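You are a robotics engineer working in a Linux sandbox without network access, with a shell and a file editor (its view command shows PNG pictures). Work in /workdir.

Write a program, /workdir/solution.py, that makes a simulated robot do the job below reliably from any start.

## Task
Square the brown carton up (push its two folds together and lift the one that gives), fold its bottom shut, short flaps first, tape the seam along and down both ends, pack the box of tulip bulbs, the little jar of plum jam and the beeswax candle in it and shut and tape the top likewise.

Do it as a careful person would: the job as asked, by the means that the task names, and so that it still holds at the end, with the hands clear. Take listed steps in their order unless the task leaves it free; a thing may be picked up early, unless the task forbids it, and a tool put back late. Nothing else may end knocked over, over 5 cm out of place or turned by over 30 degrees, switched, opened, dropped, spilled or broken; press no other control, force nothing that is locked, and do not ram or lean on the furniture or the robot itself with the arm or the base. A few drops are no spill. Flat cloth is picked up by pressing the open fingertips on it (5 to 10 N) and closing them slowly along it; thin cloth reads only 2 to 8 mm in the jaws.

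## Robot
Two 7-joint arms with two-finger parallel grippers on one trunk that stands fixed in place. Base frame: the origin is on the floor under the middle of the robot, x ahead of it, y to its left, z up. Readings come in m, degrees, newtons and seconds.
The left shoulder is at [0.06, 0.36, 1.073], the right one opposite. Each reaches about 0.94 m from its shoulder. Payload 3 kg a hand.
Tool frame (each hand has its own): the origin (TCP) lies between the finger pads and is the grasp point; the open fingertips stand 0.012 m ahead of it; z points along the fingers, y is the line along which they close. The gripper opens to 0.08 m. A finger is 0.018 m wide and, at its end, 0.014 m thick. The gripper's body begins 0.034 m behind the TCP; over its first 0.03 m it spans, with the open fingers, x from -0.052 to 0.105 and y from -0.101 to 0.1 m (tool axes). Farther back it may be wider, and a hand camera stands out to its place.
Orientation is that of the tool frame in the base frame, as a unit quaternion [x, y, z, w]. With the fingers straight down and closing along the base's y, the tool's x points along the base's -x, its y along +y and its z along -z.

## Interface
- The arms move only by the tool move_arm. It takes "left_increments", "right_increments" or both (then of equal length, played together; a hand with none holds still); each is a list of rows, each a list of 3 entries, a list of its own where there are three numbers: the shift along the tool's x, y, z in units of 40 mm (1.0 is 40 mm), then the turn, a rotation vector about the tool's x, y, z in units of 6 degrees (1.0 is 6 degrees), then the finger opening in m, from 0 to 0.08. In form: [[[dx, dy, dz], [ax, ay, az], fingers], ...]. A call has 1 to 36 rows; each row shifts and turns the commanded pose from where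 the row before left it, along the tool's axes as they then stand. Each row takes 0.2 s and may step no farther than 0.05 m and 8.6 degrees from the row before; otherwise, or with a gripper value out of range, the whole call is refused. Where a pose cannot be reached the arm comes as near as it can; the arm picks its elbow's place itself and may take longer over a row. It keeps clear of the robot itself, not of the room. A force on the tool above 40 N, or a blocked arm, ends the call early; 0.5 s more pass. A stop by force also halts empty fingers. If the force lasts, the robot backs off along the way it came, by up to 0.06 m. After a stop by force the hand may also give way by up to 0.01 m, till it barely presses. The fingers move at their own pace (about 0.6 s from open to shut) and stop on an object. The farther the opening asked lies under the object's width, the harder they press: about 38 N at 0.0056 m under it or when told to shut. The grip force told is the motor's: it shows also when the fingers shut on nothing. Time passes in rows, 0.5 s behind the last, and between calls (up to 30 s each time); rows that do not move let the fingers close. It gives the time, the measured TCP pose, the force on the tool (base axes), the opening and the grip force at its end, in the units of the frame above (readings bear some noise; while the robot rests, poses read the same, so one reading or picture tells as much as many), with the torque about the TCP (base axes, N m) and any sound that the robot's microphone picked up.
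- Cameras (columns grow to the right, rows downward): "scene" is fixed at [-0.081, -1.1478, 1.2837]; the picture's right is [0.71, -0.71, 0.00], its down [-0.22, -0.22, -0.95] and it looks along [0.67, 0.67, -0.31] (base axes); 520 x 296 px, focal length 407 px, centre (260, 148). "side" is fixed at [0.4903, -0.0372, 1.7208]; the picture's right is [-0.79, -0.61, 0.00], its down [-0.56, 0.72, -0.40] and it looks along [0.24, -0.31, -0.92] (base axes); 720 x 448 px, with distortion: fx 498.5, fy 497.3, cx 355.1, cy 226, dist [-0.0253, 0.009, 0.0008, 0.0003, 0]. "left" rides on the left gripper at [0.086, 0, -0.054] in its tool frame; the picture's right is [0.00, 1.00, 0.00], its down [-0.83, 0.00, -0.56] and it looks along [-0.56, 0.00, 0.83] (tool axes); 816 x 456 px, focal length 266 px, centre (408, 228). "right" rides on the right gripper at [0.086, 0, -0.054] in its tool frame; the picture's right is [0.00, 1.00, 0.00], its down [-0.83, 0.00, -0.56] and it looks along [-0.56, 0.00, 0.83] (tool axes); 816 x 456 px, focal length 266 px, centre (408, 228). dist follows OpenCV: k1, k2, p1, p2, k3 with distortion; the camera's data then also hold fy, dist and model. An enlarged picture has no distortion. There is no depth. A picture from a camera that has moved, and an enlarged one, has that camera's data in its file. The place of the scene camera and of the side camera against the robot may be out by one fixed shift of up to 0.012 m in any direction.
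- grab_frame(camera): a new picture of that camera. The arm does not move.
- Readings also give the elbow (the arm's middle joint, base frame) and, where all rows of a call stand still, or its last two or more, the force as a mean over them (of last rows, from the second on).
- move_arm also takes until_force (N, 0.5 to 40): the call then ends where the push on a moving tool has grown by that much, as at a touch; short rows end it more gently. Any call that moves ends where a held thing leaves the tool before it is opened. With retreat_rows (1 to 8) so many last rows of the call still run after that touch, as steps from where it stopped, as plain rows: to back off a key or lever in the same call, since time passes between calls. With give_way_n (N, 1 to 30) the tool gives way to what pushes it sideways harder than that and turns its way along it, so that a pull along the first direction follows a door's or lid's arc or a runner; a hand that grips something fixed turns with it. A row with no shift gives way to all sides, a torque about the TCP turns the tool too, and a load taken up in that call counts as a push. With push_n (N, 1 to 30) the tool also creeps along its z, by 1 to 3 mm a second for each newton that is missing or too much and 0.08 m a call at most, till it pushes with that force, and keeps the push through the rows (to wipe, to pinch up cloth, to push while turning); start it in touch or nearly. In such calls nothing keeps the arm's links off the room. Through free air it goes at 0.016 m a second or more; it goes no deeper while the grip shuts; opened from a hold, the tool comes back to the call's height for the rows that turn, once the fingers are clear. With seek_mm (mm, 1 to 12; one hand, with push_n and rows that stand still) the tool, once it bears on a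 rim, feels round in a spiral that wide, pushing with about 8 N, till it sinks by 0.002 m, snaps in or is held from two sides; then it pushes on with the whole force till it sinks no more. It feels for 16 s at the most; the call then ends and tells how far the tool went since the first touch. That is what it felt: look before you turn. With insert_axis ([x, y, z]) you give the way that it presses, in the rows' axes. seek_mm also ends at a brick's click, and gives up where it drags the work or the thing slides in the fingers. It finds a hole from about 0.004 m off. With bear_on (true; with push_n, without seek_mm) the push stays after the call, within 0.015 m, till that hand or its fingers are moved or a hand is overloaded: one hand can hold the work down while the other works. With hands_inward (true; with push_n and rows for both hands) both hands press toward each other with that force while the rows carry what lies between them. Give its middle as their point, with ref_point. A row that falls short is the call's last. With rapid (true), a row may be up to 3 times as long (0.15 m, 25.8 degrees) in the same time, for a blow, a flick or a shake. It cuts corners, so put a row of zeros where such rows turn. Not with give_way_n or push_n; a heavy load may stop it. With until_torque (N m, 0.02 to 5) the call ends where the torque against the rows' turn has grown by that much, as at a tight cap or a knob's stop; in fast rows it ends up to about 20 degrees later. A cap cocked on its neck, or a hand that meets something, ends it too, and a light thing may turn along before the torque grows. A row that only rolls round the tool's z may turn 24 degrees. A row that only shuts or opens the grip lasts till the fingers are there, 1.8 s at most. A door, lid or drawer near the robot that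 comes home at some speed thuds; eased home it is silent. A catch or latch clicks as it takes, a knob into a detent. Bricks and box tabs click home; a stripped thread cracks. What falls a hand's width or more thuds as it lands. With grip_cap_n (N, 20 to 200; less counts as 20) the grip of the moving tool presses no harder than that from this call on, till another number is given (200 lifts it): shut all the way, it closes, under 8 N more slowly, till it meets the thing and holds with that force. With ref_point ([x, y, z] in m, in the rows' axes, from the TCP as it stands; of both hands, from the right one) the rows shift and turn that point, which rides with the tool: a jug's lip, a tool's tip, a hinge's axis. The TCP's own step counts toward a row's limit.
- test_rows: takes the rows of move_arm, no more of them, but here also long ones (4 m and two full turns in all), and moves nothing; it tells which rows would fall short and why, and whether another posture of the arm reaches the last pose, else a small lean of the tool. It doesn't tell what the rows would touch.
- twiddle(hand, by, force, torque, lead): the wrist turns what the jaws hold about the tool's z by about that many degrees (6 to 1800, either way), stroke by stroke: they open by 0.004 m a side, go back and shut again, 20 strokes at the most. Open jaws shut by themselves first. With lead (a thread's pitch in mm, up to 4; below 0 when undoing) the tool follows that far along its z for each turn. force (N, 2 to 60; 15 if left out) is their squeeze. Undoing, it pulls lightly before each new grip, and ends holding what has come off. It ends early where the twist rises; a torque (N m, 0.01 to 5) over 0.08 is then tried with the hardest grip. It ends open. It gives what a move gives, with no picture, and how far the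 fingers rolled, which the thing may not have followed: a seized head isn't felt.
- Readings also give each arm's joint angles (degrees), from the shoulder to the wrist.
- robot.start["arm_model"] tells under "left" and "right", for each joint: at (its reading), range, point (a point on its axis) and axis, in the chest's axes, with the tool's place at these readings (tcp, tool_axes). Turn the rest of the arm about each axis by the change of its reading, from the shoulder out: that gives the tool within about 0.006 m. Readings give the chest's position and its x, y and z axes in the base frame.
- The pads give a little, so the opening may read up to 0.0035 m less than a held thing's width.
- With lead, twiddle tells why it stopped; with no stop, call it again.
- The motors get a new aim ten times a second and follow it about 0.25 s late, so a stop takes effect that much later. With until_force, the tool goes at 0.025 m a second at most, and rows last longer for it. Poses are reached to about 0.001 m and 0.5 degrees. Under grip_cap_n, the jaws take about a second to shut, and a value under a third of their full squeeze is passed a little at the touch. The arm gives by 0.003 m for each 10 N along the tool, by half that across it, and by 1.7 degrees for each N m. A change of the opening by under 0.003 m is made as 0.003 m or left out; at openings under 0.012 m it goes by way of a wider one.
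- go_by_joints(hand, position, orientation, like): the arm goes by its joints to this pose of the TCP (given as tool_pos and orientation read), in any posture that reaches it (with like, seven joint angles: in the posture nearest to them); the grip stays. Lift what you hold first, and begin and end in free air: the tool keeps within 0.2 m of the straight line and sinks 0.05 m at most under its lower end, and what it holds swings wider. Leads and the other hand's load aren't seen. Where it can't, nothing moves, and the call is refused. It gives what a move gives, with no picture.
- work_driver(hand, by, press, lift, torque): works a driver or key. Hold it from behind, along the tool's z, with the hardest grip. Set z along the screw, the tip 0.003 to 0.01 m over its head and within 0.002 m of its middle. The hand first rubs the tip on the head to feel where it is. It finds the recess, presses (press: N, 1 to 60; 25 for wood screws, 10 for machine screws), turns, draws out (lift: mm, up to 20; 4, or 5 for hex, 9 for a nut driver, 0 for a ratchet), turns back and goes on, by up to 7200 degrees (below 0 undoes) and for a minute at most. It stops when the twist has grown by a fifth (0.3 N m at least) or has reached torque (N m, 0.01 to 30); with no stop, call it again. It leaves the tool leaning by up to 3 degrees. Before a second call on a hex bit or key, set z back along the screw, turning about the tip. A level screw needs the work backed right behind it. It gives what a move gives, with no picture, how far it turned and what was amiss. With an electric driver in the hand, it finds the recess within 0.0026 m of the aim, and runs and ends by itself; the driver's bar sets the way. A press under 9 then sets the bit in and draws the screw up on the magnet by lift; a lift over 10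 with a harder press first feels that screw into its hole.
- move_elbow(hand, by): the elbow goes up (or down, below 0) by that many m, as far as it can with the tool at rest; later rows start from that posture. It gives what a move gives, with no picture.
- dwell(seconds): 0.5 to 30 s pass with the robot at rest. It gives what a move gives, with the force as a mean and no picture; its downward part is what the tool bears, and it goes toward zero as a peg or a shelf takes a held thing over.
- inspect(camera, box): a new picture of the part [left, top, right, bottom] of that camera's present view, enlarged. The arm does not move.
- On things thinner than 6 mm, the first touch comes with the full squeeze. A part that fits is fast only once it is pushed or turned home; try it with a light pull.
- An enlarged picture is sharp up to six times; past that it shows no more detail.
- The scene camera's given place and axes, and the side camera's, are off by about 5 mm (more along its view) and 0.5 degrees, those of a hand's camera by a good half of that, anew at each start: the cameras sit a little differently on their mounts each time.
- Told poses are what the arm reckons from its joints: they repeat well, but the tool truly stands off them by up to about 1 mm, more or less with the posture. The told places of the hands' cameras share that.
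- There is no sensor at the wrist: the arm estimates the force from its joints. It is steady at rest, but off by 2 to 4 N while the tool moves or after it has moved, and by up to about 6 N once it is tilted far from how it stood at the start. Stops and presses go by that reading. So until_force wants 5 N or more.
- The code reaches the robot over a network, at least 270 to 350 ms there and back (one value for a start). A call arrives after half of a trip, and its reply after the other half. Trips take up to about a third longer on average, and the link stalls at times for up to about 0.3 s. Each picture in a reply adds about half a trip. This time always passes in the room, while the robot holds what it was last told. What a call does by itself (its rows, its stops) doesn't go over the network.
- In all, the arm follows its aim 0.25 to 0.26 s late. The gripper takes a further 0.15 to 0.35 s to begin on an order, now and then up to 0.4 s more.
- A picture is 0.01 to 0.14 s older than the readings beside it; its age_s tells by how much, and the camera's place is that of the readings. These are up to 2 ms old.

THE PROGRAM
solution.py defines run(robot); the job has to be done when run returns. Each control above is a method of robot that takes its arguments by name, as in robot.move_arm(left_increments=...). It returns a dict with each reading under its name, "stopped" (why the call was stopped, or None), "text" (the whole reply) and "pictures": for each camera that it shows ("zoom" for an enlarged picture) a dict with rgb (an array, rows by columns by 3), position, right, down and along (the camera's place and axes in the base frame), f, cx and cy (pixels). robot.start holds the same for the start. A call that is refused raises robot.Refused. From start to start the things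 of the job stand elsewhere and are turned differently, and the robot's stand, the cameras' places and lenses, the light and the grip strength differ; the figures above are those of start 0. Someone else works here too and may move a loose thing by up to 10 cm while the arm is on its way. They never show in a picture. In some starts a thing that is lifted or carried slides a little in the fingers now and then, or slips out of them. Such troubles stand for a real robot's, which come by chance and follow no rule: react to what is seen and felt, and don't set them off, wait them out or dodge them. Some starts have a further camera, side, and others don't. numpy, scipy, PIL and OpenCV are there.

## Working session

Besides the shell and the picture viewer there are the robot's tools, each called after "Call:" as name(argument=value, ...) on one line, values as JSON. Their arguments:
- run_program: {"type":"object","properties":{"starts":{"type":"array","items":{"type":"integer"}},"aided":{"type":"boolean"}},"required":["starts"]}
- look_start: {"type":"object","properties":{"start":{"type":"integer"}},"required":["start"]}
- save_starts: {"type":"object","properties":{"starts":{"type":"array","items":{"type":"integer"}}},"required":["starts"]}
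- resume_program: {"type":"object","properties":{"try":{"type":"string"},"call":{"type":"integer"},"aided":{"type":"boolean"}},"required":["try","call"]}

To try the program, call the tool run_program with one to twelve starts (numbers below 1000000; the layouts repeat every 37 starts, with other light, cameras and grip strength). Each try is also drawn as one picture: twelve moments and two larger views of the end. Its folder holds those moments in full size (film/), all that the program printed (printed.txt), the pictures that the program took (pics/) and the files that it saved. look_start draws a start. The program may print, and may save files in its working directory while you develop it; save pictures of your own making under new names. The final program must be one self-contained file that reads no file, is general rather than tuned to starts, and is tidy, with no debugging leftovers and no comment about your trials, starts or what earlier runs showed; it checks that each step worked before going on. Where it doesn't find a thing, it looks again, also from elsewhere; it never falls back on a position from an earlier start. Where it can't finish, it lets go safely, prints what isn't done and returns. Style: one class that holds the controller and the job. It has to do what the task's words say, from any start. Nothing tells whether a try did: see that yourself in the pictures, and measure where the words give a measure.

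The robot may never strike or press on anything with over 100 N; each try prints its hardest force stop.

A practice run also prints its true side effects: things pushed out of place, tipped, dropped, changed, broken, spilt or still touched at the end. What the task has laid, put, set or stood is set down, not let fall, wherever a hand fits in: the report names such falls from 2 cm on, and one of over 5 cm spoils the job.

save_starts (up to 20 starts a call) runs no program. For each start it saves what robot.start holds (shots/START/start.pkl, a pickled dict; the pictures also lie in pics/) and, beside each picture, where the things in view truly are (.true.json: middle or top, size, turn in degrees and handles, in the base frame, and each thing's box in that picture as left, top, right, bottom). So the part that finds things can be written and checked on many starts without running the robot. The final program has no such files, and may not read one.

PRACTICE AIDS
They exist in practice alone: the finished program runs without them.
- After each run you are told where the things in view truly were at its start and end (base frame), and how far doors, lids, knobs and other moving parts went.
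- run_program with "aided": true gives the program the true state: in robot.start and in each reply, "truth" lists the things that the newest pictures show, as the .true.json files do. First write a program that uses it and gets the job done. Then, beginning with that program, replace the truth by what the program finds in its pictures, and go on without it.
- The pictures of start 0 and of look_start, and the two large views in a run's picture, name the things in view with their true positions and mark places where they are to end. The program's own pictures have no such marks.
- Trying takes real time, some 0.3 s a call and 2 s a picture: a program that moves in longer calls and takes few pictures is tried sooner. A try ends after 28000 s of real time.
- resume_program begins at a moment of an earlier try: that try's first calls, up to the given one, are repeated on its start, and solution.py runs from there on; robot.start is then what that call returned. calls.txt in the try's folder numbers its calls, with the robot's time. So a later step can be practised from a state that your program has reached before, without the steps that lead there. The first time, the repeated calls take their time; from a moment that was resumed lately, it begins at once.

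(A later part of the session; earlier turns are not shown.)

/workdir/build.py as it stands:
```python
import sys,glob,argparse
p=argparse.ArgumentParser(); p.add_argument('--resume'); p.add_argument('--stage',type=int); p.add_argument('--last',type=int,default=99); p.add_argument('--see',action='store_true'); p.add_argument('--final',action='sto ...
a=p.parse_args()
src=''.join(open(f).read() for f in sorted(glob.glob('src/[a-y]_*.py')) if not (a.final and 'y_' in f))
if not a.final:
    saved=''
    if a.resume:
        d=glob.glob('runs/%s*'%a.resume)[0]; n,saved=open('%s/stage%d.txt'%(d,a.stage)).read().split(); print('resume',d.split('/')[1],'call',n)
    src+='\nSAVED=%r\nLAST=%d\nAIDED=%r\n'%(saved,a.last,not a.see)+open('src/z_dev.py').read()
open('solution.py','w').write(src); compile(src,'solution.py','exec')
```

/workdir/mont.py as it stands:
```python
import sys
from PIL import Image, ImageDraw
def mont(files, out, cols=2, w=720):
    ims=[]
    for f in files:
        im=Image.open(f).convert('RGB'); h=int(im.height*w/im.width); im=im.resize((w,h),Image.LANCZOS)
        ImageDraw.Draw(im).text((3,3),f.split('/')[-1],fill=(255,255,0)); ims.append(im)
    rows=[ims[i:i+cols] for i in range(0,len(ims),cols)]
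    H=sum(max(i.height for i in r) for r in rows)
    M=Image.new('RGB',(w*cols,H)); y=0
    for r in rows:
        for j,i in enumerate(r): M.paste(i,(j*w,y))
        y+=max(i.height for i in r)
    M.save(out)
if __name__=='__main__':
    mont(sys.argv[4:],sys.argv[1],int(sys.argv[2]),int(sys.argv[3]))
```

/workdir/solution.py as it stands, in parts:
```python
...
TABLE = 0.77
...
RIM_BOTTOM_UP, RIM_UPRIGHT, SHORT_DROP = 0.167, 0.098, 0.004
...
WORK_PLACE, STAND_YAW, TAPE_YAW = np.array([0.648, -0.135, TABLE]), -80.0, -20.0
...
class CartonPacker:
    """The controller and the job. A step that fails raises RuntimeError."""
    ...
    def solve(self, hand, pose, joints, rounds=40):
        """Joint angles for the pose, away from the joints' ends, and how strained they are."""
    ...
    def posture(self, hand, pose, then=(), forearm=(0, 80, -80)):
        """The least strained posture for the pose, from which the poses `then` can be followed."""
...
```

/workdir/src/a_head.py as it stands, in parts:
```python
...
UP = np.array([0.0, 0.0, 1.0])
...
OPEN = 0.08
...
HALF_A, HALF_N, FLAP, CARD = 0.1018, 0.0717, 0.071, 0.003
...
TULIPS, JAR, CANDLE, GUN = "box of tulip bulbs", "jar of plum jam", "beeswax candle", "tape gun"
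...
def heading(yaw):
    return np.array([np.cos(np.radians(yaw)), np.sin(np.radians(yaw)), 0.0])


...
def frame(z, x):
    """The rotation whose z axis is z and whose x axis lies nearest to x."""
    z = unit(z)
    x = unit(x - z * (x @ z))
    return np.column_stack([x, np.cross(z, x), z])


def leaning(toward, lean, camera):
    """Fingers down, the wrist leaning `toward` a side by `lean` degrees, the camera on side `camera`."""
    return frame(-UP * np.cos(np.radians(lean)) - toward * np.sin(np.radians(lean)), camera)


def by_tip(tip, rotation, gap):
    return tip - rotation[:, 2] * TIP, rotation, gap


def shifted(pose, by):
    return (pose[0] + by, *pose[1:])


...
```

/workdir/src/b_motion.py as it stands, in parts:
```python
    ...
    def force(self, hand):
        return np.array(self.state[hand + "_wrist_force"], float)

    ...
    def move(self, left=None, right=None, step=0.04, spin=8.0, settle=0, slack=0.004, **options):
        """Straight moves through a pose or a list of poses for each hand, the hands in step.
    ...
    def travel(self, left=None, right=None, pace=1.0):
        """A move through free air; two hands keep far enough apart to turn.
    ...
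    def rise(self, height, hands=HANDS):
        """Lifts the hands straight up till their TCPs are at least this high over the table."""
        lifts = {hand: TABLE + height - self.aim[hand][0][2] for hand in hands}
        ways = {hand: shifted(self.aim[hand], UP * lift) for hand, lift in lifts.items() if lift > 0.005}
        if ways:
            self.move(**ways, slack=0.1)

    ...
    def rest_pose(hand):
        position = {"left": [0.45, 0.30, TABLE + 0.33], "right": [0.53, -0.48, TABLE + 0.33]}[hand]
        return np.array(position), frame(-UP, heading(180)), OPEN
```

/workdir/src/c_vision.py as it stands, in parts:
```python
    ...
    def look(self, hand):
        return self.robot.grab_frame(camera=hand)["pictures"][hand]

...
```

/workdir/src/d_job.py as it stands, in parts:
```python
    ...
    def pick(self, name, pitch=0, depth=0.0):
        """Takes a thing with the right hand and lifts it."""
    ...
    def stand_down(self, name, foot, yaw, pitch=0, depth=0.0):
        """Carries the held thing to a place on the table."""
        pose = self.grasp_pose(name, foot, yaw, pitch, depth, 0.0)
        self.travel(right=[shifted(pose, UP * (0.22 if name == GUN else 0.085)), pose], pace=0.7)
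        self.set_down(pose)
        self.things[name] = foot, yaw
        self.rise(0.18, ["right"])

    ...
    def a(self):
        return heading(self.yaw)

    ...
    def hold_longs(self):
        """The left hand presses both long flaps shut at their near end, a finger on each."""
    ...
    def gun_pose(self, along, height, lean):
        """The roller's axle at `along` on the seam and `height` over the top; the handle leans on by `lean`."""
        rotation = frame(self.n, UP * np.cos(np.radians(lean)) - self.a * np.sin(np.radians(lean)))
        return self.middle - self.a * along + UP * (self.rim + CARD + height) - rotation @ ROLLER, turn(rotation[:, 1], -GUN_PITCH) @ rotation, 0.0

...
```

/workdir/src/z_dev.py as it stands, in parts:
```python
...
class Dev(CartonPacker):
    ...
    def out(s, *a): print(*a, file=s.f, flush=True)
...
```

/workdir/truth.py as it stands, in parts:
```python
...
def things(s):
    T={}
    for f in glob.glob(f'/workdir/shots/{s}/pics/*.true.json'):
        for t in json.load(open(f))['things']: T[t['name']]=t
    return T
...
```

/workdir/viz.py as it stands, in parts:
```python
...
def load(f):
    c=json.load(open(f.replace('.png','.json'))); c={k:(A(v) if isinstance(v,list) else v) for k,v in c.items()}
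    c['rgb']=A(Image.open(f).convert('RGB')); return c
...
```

```bash
cd /workdir && cat > src/y_exp.py <<'E'

    def tape(self):
        tail = -0.055
        def roll(*points, **options):
            self.move(right=[self.gun_pose(*point) for point in points], **options)
        def beside_seam(height):
            return by_tip(self.middle + self.n * 0.058 + UP * (self.rim + CARD + 0.005 + height), leaning(self.n, 32, self.n), OPEN)
        self.pick(GUN)
        self.rise(0.3, ["right"])
        self.hold_longs()
        self.travel(right=[self.gun_pose(-0.135, 0.05, -25), self.gun_pose(0, 0, 10), self.gun_pose(0.11, tail, 90)], pace=0.75)
        self.heard = ""
        for lean in (-33, -41, -49, -55):
            roll((-0.125, tail, lean), step=0.02, settle=4); f0 = self.force("right")
            roll((-0.108, tail, lean), step=0.004, settle=4); f1 = self.force("right")
            roll((-0.108, -0.005, lean), step=0.005, settle=4); f2 = self.force("right")
            self.out("H", lean, (f1 - f0) @ self.a, (f2 - f0) @ self.a, self.heard)
            if self.heard: break
            roll((-0.125, -0.015, lean), step=0.02)
        roll((-0.108, 0.001, lean), (-0.106, 0.007, lean + 8), (-0.101, 0.011, -28), (-0.092, 0.011, -20), step=0.003, spin=4, settle=2)
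        roll((-0.08, 0.009, -12), (-0.05, 0.009, -8), step=0.005, settle=2)
        lifted = shifted(self.aim["left"], UP * 0.07 - self.a * 0.02)
        self.move(left=lifted, step=0.015)
        self.move(left=shifted(lifted, self.n * 0.15))
        self.travel(left=[shifted(beside_seam(0.06), self.n * 0.07), beside_seam(0)])
        self.move(left=beside_seam(0.01), step=0.02)
        self.move(left=beside_seam(-0.006), step=0.004, settle=1)
        roll((0.0, 0.008, 10), (0.05, 0.008, 20), (0.095, 0.008, 35), step=0.008, settle=1)
        roll((0.102, 0.008, 45), (0.107, 0.005, 65), (0.110, -0.002, 85), (0.110, -0.01, 90), step=0.003, spin=5, settle=3)
        roll((0.110, -0.03, 90), step=0.005, settle=3)
        roll((0.110, tail, 90), step=0.005, settle=3)
        self.robot.grab_frame(camera="scene")
        roll((0.111, tail, 50), spin=5, settle=2)
        lean = 48
        while "snap" not in self.heard and lean > 30:
            lean -= 4
            roll((0.111, tail, lean), step=0.008, spin=2, settle=2)
        roll((0.16, tail, lean), step=0.008)
        self.move(shifted(self.aim["left"], UP * 0.1 + self.n * 0.08), self.gun_pose(0.17, 0.08, lean), step=0.02)
        roll((0.05, 0.15, 10))
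        self.stand_down(GUN, *self.things[GUN])
        self.travel(left=self.rest_pose("left"))
        self.robot.inspect(camera="scene", box=[150, 80, 370, 280])
        self.travel(right=(self.middle + self.a * 0.15 + UP * 0.27, frame(-UP, self.a), OPEN))
        self.look("right")
        raise SystemExit
E
python3 build.py --resume 060_start1 --stage 7
```

```text
resume 060_start1 call 131
```

Call:
resume_program(try="060_start1", call=131, aided=true)

```text
start 1: the program ran to its end; ended at 416 s after 51 calls; force stops 0; side effects: none; picture: runs/066_start1/film.png
truly, at the start (base frame, m): brown carton middle [0.708, -0.217, 0.772], turned -102.0 degrees; box of tulip bulbs middle [0.594, -0.022, 0.791], turned 125.0 degrees; brown carton inside top [0.667, -0.208, 0.843], turned -102.0 degrees; little jar of plum jam middle [0.716, -0.522, 0.804], turned -94.0 degrees; beeswax candle middle [0.737, -0.052, 0.797], turned -83.0 degrees; brown carton back bottom flap middle [0.597, -0.336, 0.781], turned to 0.0 degrees (shut 90.0, open 0.0); brown carton right bottom flap middle [0.595, -0.367, 0.774], turned to -0.0 degrees (shut 90.0, open 0.0); brown carton left bottom flap middle [0.636, -0.171, 0.778], turned to 0.0 degrees (shut 90.0, open 0.0); brown carton back wall middle [0.679, -0.353, 0.781], turned to 178.0 degrees (shut 90.0, open 0.0); brown carton front bottom flap middle [0.626, -0.199, 0.772], turned to 0.0 degrees (shut 90.0, open 0.0); brown carton left wall middle [0.714, -0.187, 0.778], turned to 2.0 degrees (shut 90.0, open 0.0); brown carton back top flap middle [0.761, -0.371, 0.781], turned to 0.0 degrees (shut 90.0, open 0.0)
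truly, at the end (base frame, m): brown carton middle [0.434, -0.042, 0.002], turned 148.0 degrees; box of tulip bulbs middle [0.58, -0.53, 0.791], turned 90.0 degrees; brown carton inside top [0.457, -0.007, 0.073], turned 148.0 degrees; little jar of plum jam middle [0.716, -0.522, 0.804], turned -94.0 degrees; beeswax candle middle [0.81, -0.54, 0.797], turned -140.0 degrees; carton leaflet middle [1.048, -0.286, 0.903], turned -88.0 degrees; checked napkin middle [0.969, 0.066, 0.807], its own corners [[1.05, -0.029, 0.783], [0.895, 0.105, 0.775], [1.008, 0.147, 0.775], [1.03, 0.123, 0.775]], 23% lying open; linen tray middle [0.99, 0.065, 0.781], turned -90.0 degrees
truly, parts that move: brown carton back bottom flap turns from 90 (shut) to 0 (open) degrees: 0 at the start, 0 to 90 on the way, 18.1 at the end; brown carton right bottom flap turns from 90 (shut) to 0 (open) degrees: -0 at the start, -0 to 129.1 on the way, 85.5 at the end; brown carton left bottom flap turns from 90 (shut) to 0 (open) degrees: 0 at the start, 0 to 90 on the way, 88 at the end; brown carton back wall turns from 90 (shut) to 0 (open) degrees: 178 at the start, 91.8 to 178 on the way, 91.8 at the end; brown carton front bottom flap turns from 90 (shut) to 0 (open) degrees: 0 at the start, 0 to 90.3 on the way, 46.7 at the end; brown carton left wall turns from 90 (shut) to 0 (open) degrees: 2 at the start, 2 to 88.2 on the way, 88.2 at the end; brown carton back top flap turns from 90 (shut) to 0 (open) degrees: 0 at the start, -1.1 to 2.3 on the way, 0.2 at the end; brown carton right wall turns from 90 (shut) to 0 (open) degrees: 87.4 at the start, 87.2 to 88.2 on the way, 88.2 at the end
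```

```bash
cd /workdir && ./lg - 's/ >> / /; s/HELD([^)]*)h([^)]*)//; s/ b\[.*//' 190 | grep -E '^H|FAIL|roll'; d=$(ls -d runs/* | tail -1); python3 mont.py tmp/a.png 2 700 $(ls $d/pics/*.png | tail -3)
```

```text
#144 t301 tape>roll |R p(875 -219 1014) F(2 1 -4) g22.0 t91 G22 T(0.49 0.10 -0.02) (616 -206 889) y-18.0 t90 w87
#145 t304 tape>roll |R p(860 -216 1014) F(7 -3 -2) g22.8 t91 G22 T(0.16 0.16 -0.56) (616 -206 889) y-18.0 t90 w87
#146 t307 tape>roll |R p(859 -216 1064) F(6 -2 -3) g22.9 t91 G22 T(0.18 0.03 -0.47) (615 -206 889) y-18.0 t90 w87
H -33 5.310124474769875 4.345738643255528 
#147 t308 tape>roll |R p(875 -220 1055) F(3 -0 -3) g22.0 t91 G22 T(0.38 0.04 -0.09) (616 -207 889) y-18.0 t90 w87
#148 t311 tape>roll |R p(890 -225 995) F(3 1 -3) g22.0 t91 G22 T(0.27 -0.11 -0.07) (616 -207 889) y-18.0 t90 w87
#149 t313 tape>roll |R p(876 -221 996) F(7 -1 -3) g23.1 t91 G22 T(0.12 0.09 -0.50) (615 -206 889) y-18.0 t90 w87
#150 t317 tape>roll |R p(875 -221 1046) F(6 -1 -4) g23.2 TXT heard: rip, rip t91 G22 T(0.16 0.17 -0.54) (615 -206 889) y-18.0 t90 w87
H -41 4.757903542201494 3.6294520713008867 heard: rip, rip
#151 t325 tape>roll |R p(814 -200 1105) F(6 -2 -4) g24.8 t90 G22 T(0.22 0.26 -0.61) (615 -206 889) y-18.0 t90 w87
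#152 t329 tape>roll |R p(744 -174 1119) F(8 -2 -4) g29.7 t87 G22 T(0.23 0.30 -0.88) (615 -206 889) y-18.0 t90 w87
#158 t348 tape>roll |R p(491 -81 1113) F(4 -2 -2) g25.3 t79 G22 T(0.20 0.33 -0.26) (480 -108 889) y-54.0 t90 w87
#159 t349 tape>roll |R p(483 -77 1113) F(2 -1 -0) g23.3 t80 G22 T(0.08 0.30 -0.11) (475 -90 885) y-61.0 t88 w87
#160 t357 tape>roll |R p(405 -49 1052) F(2 0 2) g22.2 t87 G22 T(-0.18 0.33 -0.03) (461 -86 877) y-63.0 t84 w87
#161 t365 tape>roll |R p(374 -37 966) F(1 0 3) g23.4 t90 G22 T(-0.57 0.34 -0.48) (441 -94 864) y-61.0 t76 w87
#162 t367 tape>roll |R p(373 -36 947) F(1 1 5) g25.5 t89 G22 T(-0.32 0.43 -0.64) (438 -98 863) y-60.0 t76 w87
#163 t370 tape>roll |R p(370 -36 923) F(-6 -1 12) g27.9 t88 G23 T(-0.47 0.26 -0.90) (436 -98 861) y-60.0 t75 w87
#165 t373 tape>roll |R p(431 -59 1027) F(-1 -1 5) g31.4 t82 G22 T(-0.16 0.13 -0.81) (464 -103 890) y-62.0 t88 w87
#166 t375 tape>roll |R p(445 -64 1038) F(-0 -0 5) g32.3 t80 G22 T(-0.15 0.19 -0.88) (467 -112 894) y-60.0 t88 w87
#167 t377 tape>roll |R p(455 -68 1045) F(-2 1 7) g33.0 t80 G22 T(-0.17 0.30 -0.97) (469 -120 895) y-57.0 t88 w87
#168 t378 tape>roll |R p(465 -72 1050) F(0 -2 6) g33.5 t79 G22 T(-0.13 0.10 -1.00) (473 -126 899) y-57.0 t88 w88
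#169 t380 tape>roll |R p(477 -76 1055) F(-0 -0 6) g33.8 t78 G22 T(-0.23 0.00 -0.87) (478 -137 904) y-56.0 t88 w88
#170 t381 tape>roll |R p(488 -80 1059) F(1 -2 6) g33.9 t77 G22 T(-0.05 0.10 -1.07) (481 -145 906) y-55.0 t87 w87
#171 t384 tape>roll |R p(442 -63 1059) F(4 1 6) g34.4 t78 G22 T(0.14 0.21 -1.15) (473 -117 874) y-74.0 t81 w87
#173 t389 tape>roll |R p(597 -120 1269) F(0 -1 -4) g22.0 TXT heard: thud, thud t83 G22 T(0.15 0.36 0.16) (438 -39 8) y153.0 t7 w?
```

View /workdir/tmp/a.png

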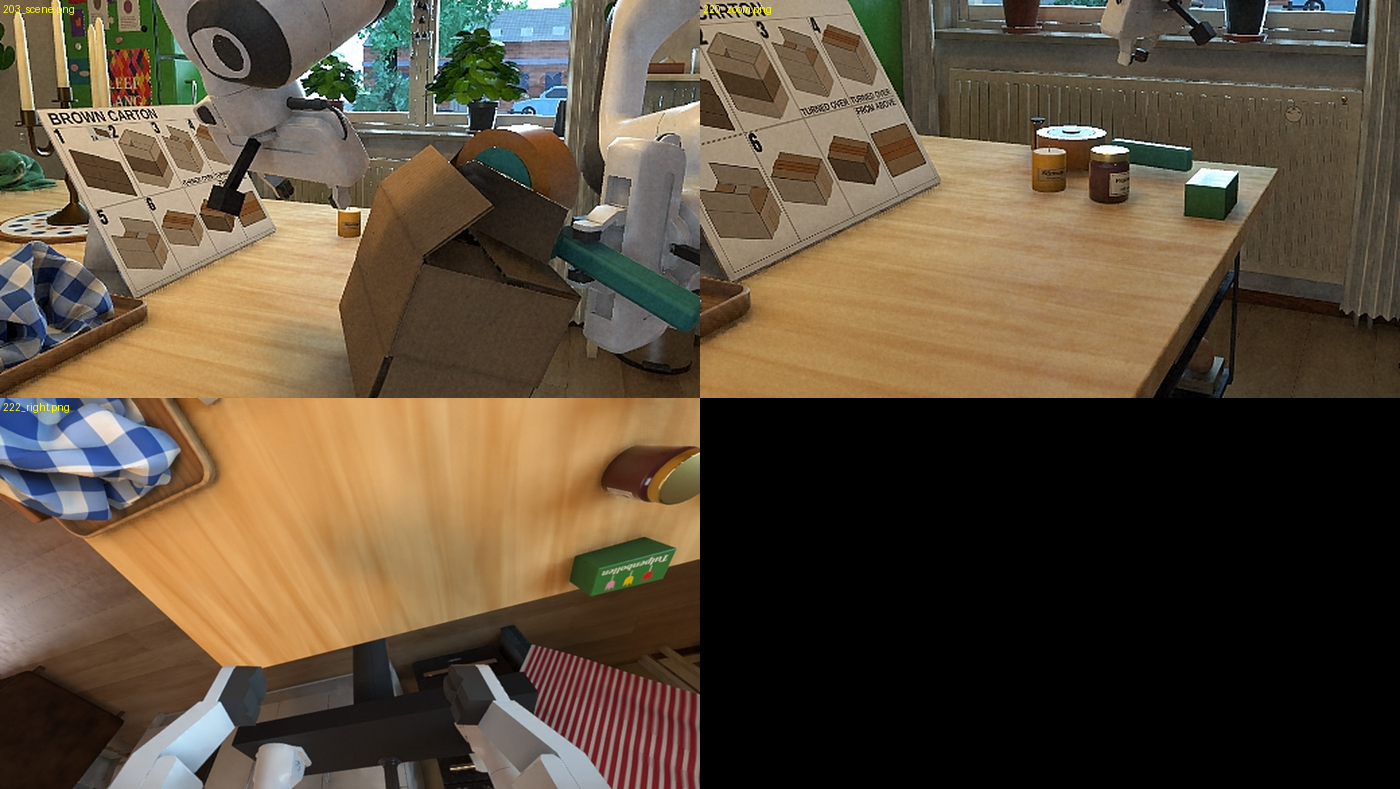

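```bash
cd /workdir && ./lg '065*' 's/ >> / /; s/HELD([^)]*)h([^)]*)//' 190 | tail -9; d=runs/066_start1; ls $d/film; ls runs/03[89]*/ runs/040*/pics | head -60
```

```text
#140 t-1 true_carton>look
#141 t287 tape>hold_longs |L p(579 -113 1022) F(-2 -2 1) g80.0 t2 G22 T(0.11 0.18 -0.01) (615 -202 889) y-20.0 t90 w87 b[89 88 53 46]
#142 t292 tape>hold_longs |L p(579 -113 953) F(-2 -0 12) g38.5 t2 G22 T(0.09 0.20 -0.01) (615 -206 889) y-19.0 t90 w87 b[90 90 90 90]
#143 t298 travel>swing |R p(786 -189 1158) F(2 -1 -4) g22.0 t91 G22 T(0.37 0.02 0.04) (615 -206 889) y-19.0 t90 w87 b[90 90 90 90]
#144 t300 tape |R p(770 -182 1132) F(2 0 -3) g22.0 t91 G22 T(0.37 0.23 0.13) (615 -206 889) y-19.0 t90 w87 b[90 90 90 90]
#145 t302 tape>roll |R p(770 -182 1131) F(2 -0 -3) g22.0 t91 G22 T(0.34 0.26 0.17) (615 -206 889) y-19.0 t90 w87 b[90 90 90 90]
#146 t305 tape>roll |R p(770 -183 1126) F(3 -1 0) g22.0 TXT heard: rip t91 G22 T(0.48 0.19 0.29) (615 -206 889) y-19.0 t90 w87 b[90 90 90 90]
#147 t308 tape>roll |R p(735 -170 1126) F(2 0 3) g22.0 TXT heard: rip t91 G22 T(0.32 0.05 0.33) (615 -206 889) y-19.0 t90 w87 b[90 90 90 90]
H 13.5  F 3.1 6.4 lag 1.1 heard: ripheard: rip
00_267s.png
01_285s.png
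02_285s.png
03_301s.png
04_325s.png
05_348s.png
06_348s.png
07_367s.png
08_370s.png
09_397s.png
10_397s.png
11_416s.png
runs/038_start0/:
calls.txt
film
film.png
log.txt
pics
printed.txt
solution.py

runs/039_start0/:
calls.txt
film
film.png
log.txt
pics
printed.txt
solution.py

runs/040_start0/pics:
177_side.json
177_side.png
178_zoom.json
178_zoom.png
179_left.json
179_left.png
183_scene.json
183_scene.png
184_zoom.json
184_zoom.png
190_zoom.json
190_zoom.png
194_zoom.json
194_zoom.png
195_zoom.json
195_zoom.png
```

```bash
cd /workdir && cat > tmp/rect.py <<'E'
import json,sys,numpy as np,cv2
def cam(f):
    j=json.load(open(f[:-4]+'.json')); j['rgb']=cv2.imread(f)[...,::-1].copy(); return j
def proj(c,P):
    d=P-np.array(c['position']); z=d@np.array(c['along'])
    return np.stack([c['cx']+c['f']*(d@np.array(c['right']))/z, c['cy']+c['f']*(d@np.array(c['down']))/z],-1)
def rect(c,origin,ex,ey,xs,ys,res=0.0003):
    X,Y=np.meshgrid(np.arange(*xs,res),np.arange(ys[1],ys[0],-res))
    P=origin+X[...,None]*ex+Y[...,None]*ey; uv=proj(c,P).astype(np.float32)-0.5
    im=cv2.remap(c['rgb'],uv[...,0],uv[...,1],cv2.INTER_CUBIC)
    for x in np.arange(np.ceil(xs[0]/0.02)*0.02,xs[1],0.02):
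        u=int((x-xs[0])/res); cv2.line(im,(u,0),(u,8),(255,0,0)); cv2.putText(im,'%d'%round(x*1000),(u-12,20),0,0.4,(255,0,0))
        for y in np.arange(np.ceil(ys[0]/0.02)*0.02,ys[1],0.02):
            v=int((ys[1]-y)/res); cv2.circle(im,(u,v),1,(255,0,0),-1); cv2.putText(im,'%d'%round(y*1000),(2,v+4),0,0.4,(255,0,0))
    return im
E
ls runs/066_start1/pics | head -30 | tr '\n' ' '; cat runs/066_start1/pics/$(ls runs/066_start1/pics | grep right.json | head -1)
```

```text
165_right.json 165_right.png 167_right.json 167_right.png 175_left.json 175_left.png 203_scene.json 203_scene.png 220_zoom.json 220_zoom.png 222_right.json 222_right.png {"position": [0.5773, -0.34, 1.1609], "right": [-0.9408, 0.3388, -0.0017], "down": [0.2777, 0.774, 0.569], "along": [0.1941, 0.5349, -0.8223], "f": 266.0, "cx": 408.0, "cy": 228.0, "age_s": 0.023}
```

```bash
cd /workdir && cat > tmp/t.py <<'E'
import sys; sys.path.insert(0,'tmp')
from rect import *
c=cam('runs/066_start1/pics/167_right.png')
y=np.radians(-11); ex=np.array([np.cos(y),np.sin(y),0]); ey=np.array([-np.sin(y),np.cos(y),0])
ims=[rect(c,np.array([0.773,-0.679,z]),ex,ey,(-0.18,0.18),(-0.08,0.08)) for z in (0.773,0.828)]
cv2.imwrite('tmp/a.png',np.vstack(ims+[np.pad(c['rgb'],((0,0),(0,ims[0].shape[1]-816),(0,0)))])[...,::-1])
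E
python3 tmp/t.py
```

```text
(no output)
```

View /workdir/tmp/a.png

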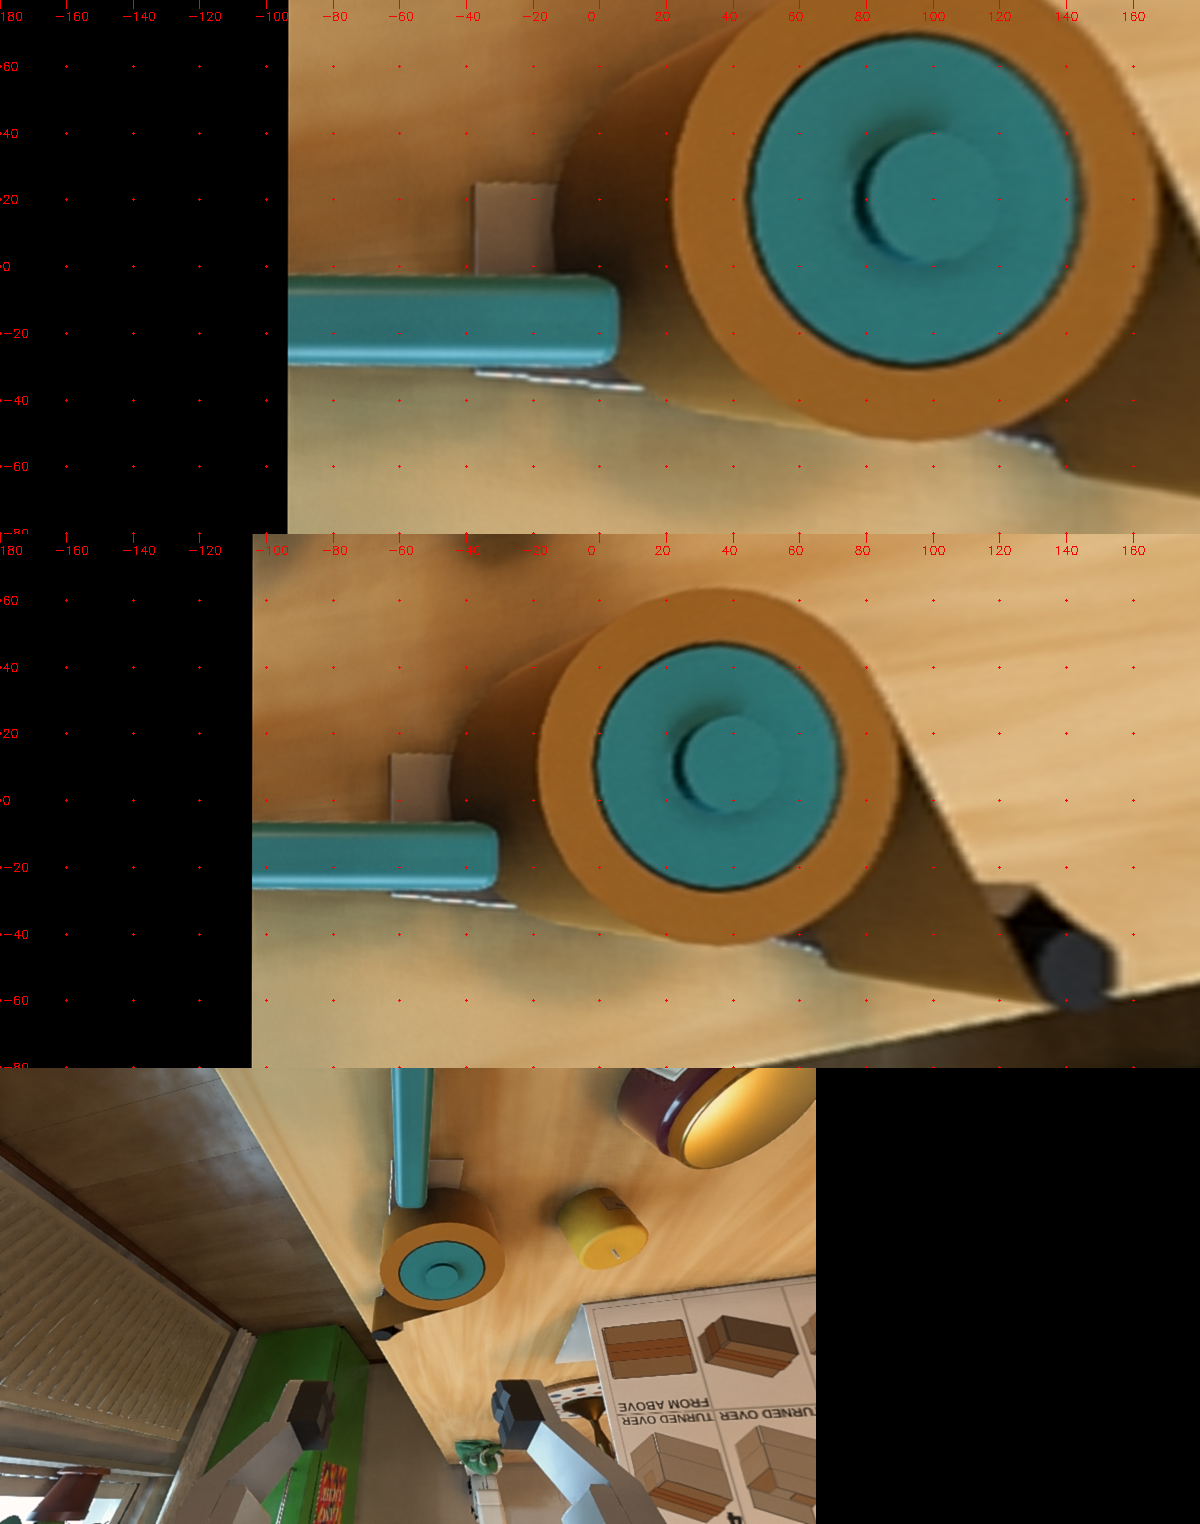

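```bash
cd /workdir && rm -f src/y_exp.py; python3 build.py; cat tmp/links.py | head -30; cat > tmp/t.py <<'E'
import sys,pickle,numpy as np; sys.path.insert(0,'.')
import truth
for s in range(37):
    T=truth.things(s)
    if 'carton leaflet' in T: print(s,T['carton leaflet']['centre'],T['carton leaflet']['size'],T['carton leaflet']['yaw'],T['carton leaflet'].get('tilt'),end=' | ')
from solution import *
class R: start=pickle.load(open('shots/1/start.pkl','rb'))
c=CartonPacker(R); c.middle=WORK_PLACE
print()
for yaw in (-20,-30):
  c.yaw=yaw
  for rim in (RIM_BOTTOM_UP,RIM_UPRIGHT):
    c.rim=rim
    P=[(-0.125,-0.05,-57),(-0.11,0.01,-57),(-0.1,0.01,-25),(0,0,10),(0.1,0,40),(0.11,0,70),(0.11,0,90),(0.11,-0.05,90),(0.11,-0.05,100),(0.11,-0.05,40)]
    poses=[c.gun_pose(*p) for p in P]
    st,q=c.posture('right',poses[0],poses[1:]); print(yaw,rim,st)
    for p,po in zip(P,poses):
        q,s=c.solve('right',po,q,20); print('  ',p,np.round(po[0],3),np.round(np.degrees(q)),round(s,2))
E
python3 tmp/t.py
```

```text
import pickle,sys,numpy as np
sys.path.insert(0,'/workdir'); import solution as S
class R: start=pickle.load(open('/workdir/shots/3/start.pkl','rb'))
c=S.CartonPacker(R)
def links(hand,q):
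    arm=c.arms[hand]; turns=S.Rotation.from_rotvec(arm["axis"]*(np.radians(q)-arm["at"])[:,None]).as_matrix(); rot,sh=np.eye(3),np.zeros(3); P=[]
    for i in range(7):
        P.append(rot@arm["point"][i]+sh); sh=sh+rot@(arm["point"][i]-turns[i]@arm["point"][i]); rot=rot@turns[i]
    return np.array(P+[rot@arm["tcp"]+sh]), rot@arm["tool"]
if __name__=="__main__":
  np.set_printoptions(precision=3,suppress=True)
  for h,q in (("left",[2.9,36.4,48.9,89.7,-30.8,66.9,-9.4]),("right",[-20.0,24.9,36.3,99.4,-11.6,56.4,-102.4])):
    P,Rm=links(h,q); print(h,P[[1,3,5,6,7]],Rm[:,0],Rm[:,2]); print(np.degrees(c.arms[h]["range"]))

-20 0.167 64.04281570718553
   (-0.125, -0.05, -57) [ 0.92  -0.234  0.958] [ -21.   91.   75.   30.    4.   74. -209.] 64.4
   (-0.11, 0.01, -57) [ 0.906 -0.229  1.018] [ -21.   87.   74.   30.    7.   75. -209.] 38.54
   (-0.1, 0.01, -25) [ 0.84  -0.205  1.095] [ -41.   99.  107.   74.  -44.   56. -209.] 37.2
   (0, 0, 10) [ 0.65  -0.136  1.118] [ -65.   92.   94.  124.  -70.   24. -209.] 11.05
   (0.1, 0, 40) [ 0.472 -0.071  1.095] [ -72.   78.   94.  144. -143.   14. -156.] 1.1
   (0.11, 0, 70) [ 0.401 -0.045  1.031] [ -74.   97.   81.  158. -164.   32. -177.] 58.46
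   (0.11, 0, 90) [ 0.38  -0.038  0.973] [ -71.   86.   74.  163. -164.   41. -168.] 214.79
   (0.11, -0.05, 90) [ 0.38  -0.038  0.923] [ -64.   71.   70.  165. -164.   52. -149.] 278.69
   (0.11, -0.05, 100) [ 0.377 -0.036  0.892] [  12.   15.   24.  170. -164.   94. -106.] 218.17
   (0.11, -0.05, 40) [ 0.463 -0.068  1.045] [  33.  -17.   -4.  159. -164.   45.  -17.] 314.31
-20 0.098 78.12714386147742
   (-0.125, -0.05, -57) [ 0.92  -0.234  0.889] [-11.  79.  18.  38.  63.  78. 116.] 80.33
   (-0.11, 0.01, -57) [ 0.906 -0.229  0.949] [-11.  75.  18.  38.  64.  79. 119.] 87.46
   (-0.1, 0.01, -25) [ 0.84  -0.205  1.026] [-6. 46.  8. 73. 76. 70. 91.] 0.35
   (0, 0, 10) [ 0.65  -0.136  1.049] [ -0.   9.  11. 124. 100.  53.  37.] 0.09
   (0.1, 0, 40) [ 0.472 -0.071  1.026] [ 17. -12.  12. 153. 136.  47. -13.] 0.53
   (0.11, 0, 70) [ 0.401 -0.045  0.962] [ 29.  -6.   8. 164. 162.  63. -63.] 1.41
   (0.11, 0, 90) [ 0.38  -0.038  0.904] [ 13.  12.  24. 165. 164.  84. -93.] 1.72
   (0.11, -0.05, 90) [ 0.38  -0.038  0.854] [ -25.   40.   47.  159.  146.   80. -118.] 0.89
   (0.11, -0.05, 100) [ 0.377 -0.036  0.823] [ -33.   58.   45.  154.  133.   77. -139.] 0.63
   (0.11, -0.05, 40) [ 0.463 -0.068  0.976] [-69.  35.  94. 149. 144.  31. -53.] 0.8
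-30 0.167 35.27488826554255
   (-0.125, -0.05, -57) [ 0.899 -0.28   0.958] [ -32.   94.   84.   44.   -5.   61. -209.] 34.7
   (-0.11, 0.01, -57) [ 0.886 -0.272  1.018] [ -39.   89.   85.   58.   -5.   56. -209.] 7.8
   (-0.1, 0.01, -25) [ 0.825 -0.237  1.095] [ -52.   94.   98.   89.  -41.   39. -209.] 8.23
   (0, 0, 10) [ 0.65  -0.136  1.118] [ -65.   72.   86.  125.  -81.    4. -186.] 0.83
   (0.1, 0, 40) [ 0.486 -0.041  1.095] [ -67.   75.   97.  144. -152.   29. -139.] 1.16
   (0.11, 0, 70) [ 0.42  -0.003  1.031] [ -62.   53.   97.  157. -164.   50. -126.] 72.69
   (0.11, 0, 90) [0.401 0.007 0.973] [ -37.  -21.   93.  159. -164.   65.  -75.] 14.69
   (0.11, -0.05, 90) [0.401 0.007 0.923] [ -38.  -63.  110.  154. -152.   58.  -40.] 1.16
   (0.11, -0.05, 100) [0.399 0.009 0.892] [ -39.  -70.  117.  151. -142.   60.  -48.] 1.03
   (0.11, -0.05, 40) [ 0.477 -0.036  1.045] [ -33.  -38.   72.  156. -164.   51.    8.] 227.65
-30 0.098 49.1803576761251
   (-0.125, -0.05, -57) [ 0.899 -0.28   0.889] [ -8.  85.   3.  26.  81.  78. 119.] 49.2
   (-0.11, 0.01, -57) [ 0.886 -0.272  0.949] [ -7.  67.   1.  50.  84.  78. 119.] 18.53
   (-0.1, 0.01, -25) [ 0.825 -0.237  1.026] [-4. 38.  3. 86. 86. 63. 85.] 0.28
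   (0, 0, 10) [ 0.65  -0.136  1.049] [  6.   7.   8. 127. 112.  44.  33.] 0.14
   (0.1, 0, 40) [ 0.486 -0.041  1.026] [ 20.  -8.  15. 148. 157.  39. -24.] 0.9
   (0.11, 0, 70) [ 0.42  -0.003  0.962] [ 30.  -1.  15. 158. 164.  61. -71.] 103.69
   (0.11, 0, 90) [0.401 0.007 0.904] [ -17.   29.   56.  158.  164.   82. -113.] 68.27
   (0.11, -0.05, 90) [0.401 0.007 0.854] [ -38.   71.   57.  151.  149.   74. -146.] 1.0
   (0.11, -0.05, 100) [0.399 0.009 0.823] [ -31.   71.   50.  148.  143.   80. -151.] 0.85
   (0.11, -0.05, 40) [ 0.477 -0.036  0.976] [-59.  27.  90. 147. 164.  38. -60.] 5.06
```

```bash
cd /workdir && cat > tmp/t.py <<'E'
import sys,pickle,numpy as np; sys.path.insert(0,'.')
from solution import *
class R: start=pickle.load(open('shots/1/start.pkl','rb'))
c=CartonPacker(R)
print(np.round(np.degrees(c.arms['right']['range'])))
def path(far,near):
    K=np.array([(-0.125,-0.05,far),(-0.11,0.01,far),(-0.1,0.01,-25),(0,0,10),(0.1,0,40),(0.11,0,near),(0.11,-0.05,near),(0.11,-0.05,40)])
    return [K[i]+(K[i+1]-K[i])*t for i in range(len(K)-1) for t in np.linspace(0,1,5)[:-1]]
for y in (-0.135,-0.10,-0.06):
 for yaw in (-20,-27,-34,-41):
  c.yaw=yaw; c.middle=np.array([0.648,y,TABLE]); o=''
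  for rim in (RIM_BOTTOM_UP,RIM_UPRIGHT):
    c.rim=rim
    P=path(-57,85); poses=[c.gun_pose(*p) for p in P]
    q,s=c.solve('right',poses[12],np.radians([0,9,11,124,100,53,37]))
    q0=q; S=[]
    for po in poses[12::-1]: q,s=c.solve('right',po,q,20); S.insert(0,s)
    qf=q; q=q0; 
    for i,po in enumerate(poses[13:]):
        q,s=c.solve('right',po,q,20); S.append(s)
        if i==11: qn=q
    o+=' | far %5.1f near %5.1f %s %s'%(max(S[:12]),max(S[12:]),np.round(np.degrees(qf[[3]])),np.round(np.degrees(qn)))
  print(y,yaw,o)
E
python3 tmp/t.py
```

```text
[[-164.  -99. -164.    6. -164.  -33. -209.]
 [ 164.   99.  164.  174.  164.  179.  119.]]
-0.135 -20  | far 119.3 near  17.6 [32.] [ 45.   1.  -6. 166. 164.  76. -82.] | far  92.2 near  14.3 [34.] [ -47.   56.   59.  158.  141.   63. -127.]
-0.135 -27  | far  77.9 near 102.9 [21.] [ 38.   4.   8. 162. 164.  75. -86.] | far  69.0 near  94.7 [14.] [ -44.   69.   60.  154.  149.   67. -141.]
-0.135 -34  | far  17.1 near 220.0 [55.] [-30. -86. 107. 150. 164.  42. -11.] | far   1.2 near 159.8 [49.] [ -39.   76.   61.  150.  155.   74. -148.]
-0.135 -41  | far   1.0 near 112.6 [72.] [-28. -99. 108. 135. 164.  22.  28.] | far   0.8 near 215.3 [68.] [ -33.   82.   62.  145.  159.   82. -153.]
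-0.1 -20  | far 116.8 near  48.9 [34.] [ 40.   4.   4. 162. 164.  74. -83.] | far  98.1 near  42.9 [32.] [ -43.   63.   60.  154.  145.   62. -134.]
-0.1 -27  | far  81.2 near 126.5 [30.] [ 26.   7.  23. 158. 164.  73. -89.] | far  60.2 near 112.4 [21.] [ -38.   71.   61.  150.  152.   69. -143.]
-0.1 -34  | far  14.3 near 157.8 [58.] [-26. -99. 109. 141. 164.  31.  15.] | far   1.1 near 171.8 [52.] [ -33.   78.   62.  146.  158.   76. -149.]
-0.1 -41  | far   0.9 near 155.1 [74.] [-32. -99. 105. 129. 164.  18.  32.] | far   0.8 near 234.0 [70.] [ -28.   84.   63.  140.  162.   83. -154.]
-0.06 -20  | far 118.5 near  77.5 [34.] [ 30.   7.  19. 157. 164.  72. -86.] | far  99.7 near  66.2 [32.] [ -36.   66.   61.  150.  150.   64. -137.]
-0.06 -27  | far  75.6 near 148.8 [27.] [  -1.   17.   52.  153.  164.   73. -100.] | far  68.3 near 127.5 [38.] [ -31.   74.   62.  146.  156.   70. -145.]
-0.06 -34  | far  12.6 near 212.2 [59.] [ -33.   85.   72.  145.  164.   73. -161.] | far   1.1 near 192.7 [53.] [ -26.   80.   63.  141.  161.   77. -151.]
-0.06 -41  | far   0.9 near 271.5 [75.] [ -28.   93.   74.  139.  164.   81. -167.] | far   0.8 near 253.9 [71.] [ -21.   86.   65.  135.  164.   84. -155.]
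```

```bash
cd /workdir && cat > src/y_exp.py <<'E'

    def survey(self):
        self.middle, self.yaw, self.rim = WORK_PLACE, -20, RIM_BOTTOM_UP
        self.rise(0.3)
        self.travel(left=(np.array([0.3,0.55,1.2]), frame(-UP, heading(180)), OPEN))
        self.travel(right=[self.gun_pose(0, 0.05, 10), self.gun_pose(-0.11, 0, -25), self.gun_pose(0.11, -0.05, 60)])
        self.out(self.state["right_joint angles"])
        def test(P):
            poses = [self.aim["right"]] + [self.gun_pose(*p) for p in P]
            rows = [[(b[1].T @ (a[0] - b[0]) / 0.04).tolist(), (np.degrees(Rotation.from_matrix(b[1].T @ a[1]).as_rotvec()) / 6).tolist(), 0.08] for b, a in zip(poses, poses[1:])]
            return self.robot.r.test_rows(right_increments=rows)["text"].replace("\n", " / ")
        for x in (0.62, 0.648):
          for y in (-0.2, -0.165, -0.135, -0.1):
            for yaw in (-15, -22, -29, -36):
              for rim in (RIM_BOTTOM_UP, RIM_UPRIGHT):
                self.middle, self.yaw, self.rim = np.array([x, y, TABLE]), yaw, rim
                self.out("F", x, y, yaw, rim, test([(0, 0, 10), (-0.1, 0, -25)] + [(-0.118, -0.05, l) for l in (-35, -40, -45, -50, -55, -60)]))
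                self.out("N", x, y, yaw, rim, test([(0, 0, 10), (0.1, 0, 40)] + [(0.11, 0, l) for l in (60, 70, 80, 85)] + [(0.11, -0.05, l) for l in (85, 90, 60, 40)]))
        raise SystemExit
E
python3 build.py
```

```text
(no output)
```

Call:
run_program(starts=[2], aided=true)

```text
start 2: the program ran to its end; ended at 62 s after 131 calls; force stops 0; side effects: none; picture: runs/067_start2/film.png
truly, at the start (base frame, m): brown carton middle [0.647, -0.246, 0.772], turned -82.0 degrees; box of tulip bulbs middle [0.613, -0.058, 0.791], turned -90.0 degrees; brown carton inside top [0.605, -0.252, 0.843], turned -82.0 degrees; little jar of plum jam middle [0.656, -0.539, 0.804], turned -124.0 degrees; beeswax candle middle [0.707, -0.074, 0.797], turned -84.0 degrees; brown carton back bottom flap middle [0.583, -0.396, 0.781], turned to 0.0 degrees (shut 90.0, open 0.0); brown carton back wall middle [0.666, -0.385, 0.781], turned to 178.0 degrees (shut 90.0, open 0.0); brown carton front bottom flap middle [0.564, -0.258, 0.772], turned to 0.0 degrees (shut 90.0, open 0.0); brown carton left bottom flap middle [0.563, -0.228, 0.778], turned to 0.0 degrees (shut 90.0, open 0.0); brown carton back top flap middle [0.749, -0.373, 0.781], turned to 0.0 degrees (shut 90.0, open 0.0); brown carton left wall middle [0.643, -0.216, 0.778], turned to 2.0 degrees (shut 90.0, open 0.0); brown carton front top flap middle [0.73, -0.234, 0.772], turned to 0.0 degrees (shut 90.0, open 0.0); brown carton left top flap middle [0.722, -0.205, 0.778], turned to 0.0 degrees (shut 90.0, open 0.0)
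truly, at the end (base frame, m): brown carton middle [0.647, -0.246, 0.772], turned -82.0 degrees; box of tulip bulbs middle [0.613, -0.058, 0.791], turned -90.0 degrees; brown carton inside top [0.605, -0.252, 0.843], turned -82.0 degrees; little jar of plum jam middle [0.656, -0.539, 0.804], turned -124.0 degrees; beeswax candle middle [0.707, -0.074, 0.797], turned -84.0 degrees; brown carton left wall middle [0.643, -0.216, 0.778], turned to 2.0 degrees (shut 90.0, open 0.0); brown carton left top flap middle [0.722, -0.205, 0.778], turned to 0.0 degrees (shut 90.0, open 0.0); brown carton left bottom flap middle [0.563, -0.228, 0.778], turned to 0.0 degrees (shut 90.0, open 0.0); brown carton front top flap middle [0.73, -0.234, 0.772], turned to 0.0 degrees (shut 90.0, open 0.0); brown carton front bottom flap middle [0.564, -0.258, 0.772], turned to 0.0 degrees (shut 90.0, open 0.0)
truly, parts that move: brown carton back bottom flap turns from 90 (shut) to 0 (open) degrees: 0 at the start, 0 to 0 on the way, 0 at the end; brown carton back wall turns from 90 (shut) to 0 (open) degrees: 178 at the start, 178 to 178 on the way, 178 at the end; brown carton front bottom flap turns from 90 (shut) to 0 (open) degrees: 0 at the start, 0 to 0 on the way, 0 at the end; brown carton left bottom flap turns from 90 (shut) to 0 (open) degrees: 0 at the start, 0 to 0 on the way, 0 at the end; brown carton back top flap turns from 90 (shut) to 0 (open) degrees: 0 at the start, 0 to 0 on the way, 0 at the end; brown carton left wall turns from 90 (shut) to 0 (open) degrees: 2 at the start, 2 to 2 on the way, 2 at the end; brown carton front top flap turns from 90 (shut) to 0 (open) degrees: 0 at the start, 0 to 0 on the way, 0 at the end; brown carton left top flap turns from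 90 (shut) to 0 (open) degrees: 0 at the start, 0 to 0 on the way, 0 at the end
```

```bash
cd /workdir && ./lg - '' 700 | head -12
```

```text
05:48
runs/067_start2
=== stage 0 survey call 0 real 0
#1 t1 survey>rise |R p(499 -470 1070) F(0 -1 -0) g80.1 >> (647 -246 772) y-82.0 t0 w2 b[0 ? 0 0]
#2 t6 travel>swing |L p(300 550 1200) F(1 -1 0) g80.1 >> (647 -246 772) y-82.0 t0 w2 b[0 ? 0 0]
#3 t10 travel>swing |R p(650 -135 1168) F(2 1 2) g0.0 >> (647 -246 772) y-82.0 t0 w2 b[0 ? 0 ?]
[1.9, -0.7, 8.8, 121.2, 91.1, 52.6, 54.2]
F 0.62 -0.2 -15 0.167 right hand would fall short: row 5, 6, 7, 8 (row 5: joint 7 at its end (1 is at the shoulder); short by 0.012 m and 4.0 degrees; no clear posture reaches the last pose from here; it does with the tool turned by [-8.0, -4.0, -29.0] degrees about the base axes)
N 0.62 -0.2 -15 0.167 right hand would fall short: row 5, 6, 7, 8, 9 (row 5: the arm would meet the robot's body; short by 0.025 m and 8.0 degrees; another posture of the arm reaches the last pose)
F 0.62 -0.2 -15 0.098 right hand would fall short: row 5, 6, 7, 8 (row 5: the arm is stretched; short by 0.017 m and 5.0 degrees; no clear posture reaches the last pose from here)
N 0.62 -0.2 -15 0.098 every row is in reach
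F 0.62 -0.2 -22 0.167 right hand would fall short: row 6, 7, 8 (row 6: joint 7 at its end (1 is at the shoulder); short by 0.004 m and 1.0 degrees; no clear posture reaches the last pose from here; it does with the tool turned by [14.0, -6.0, -26.0] degrees about the base axes)
```

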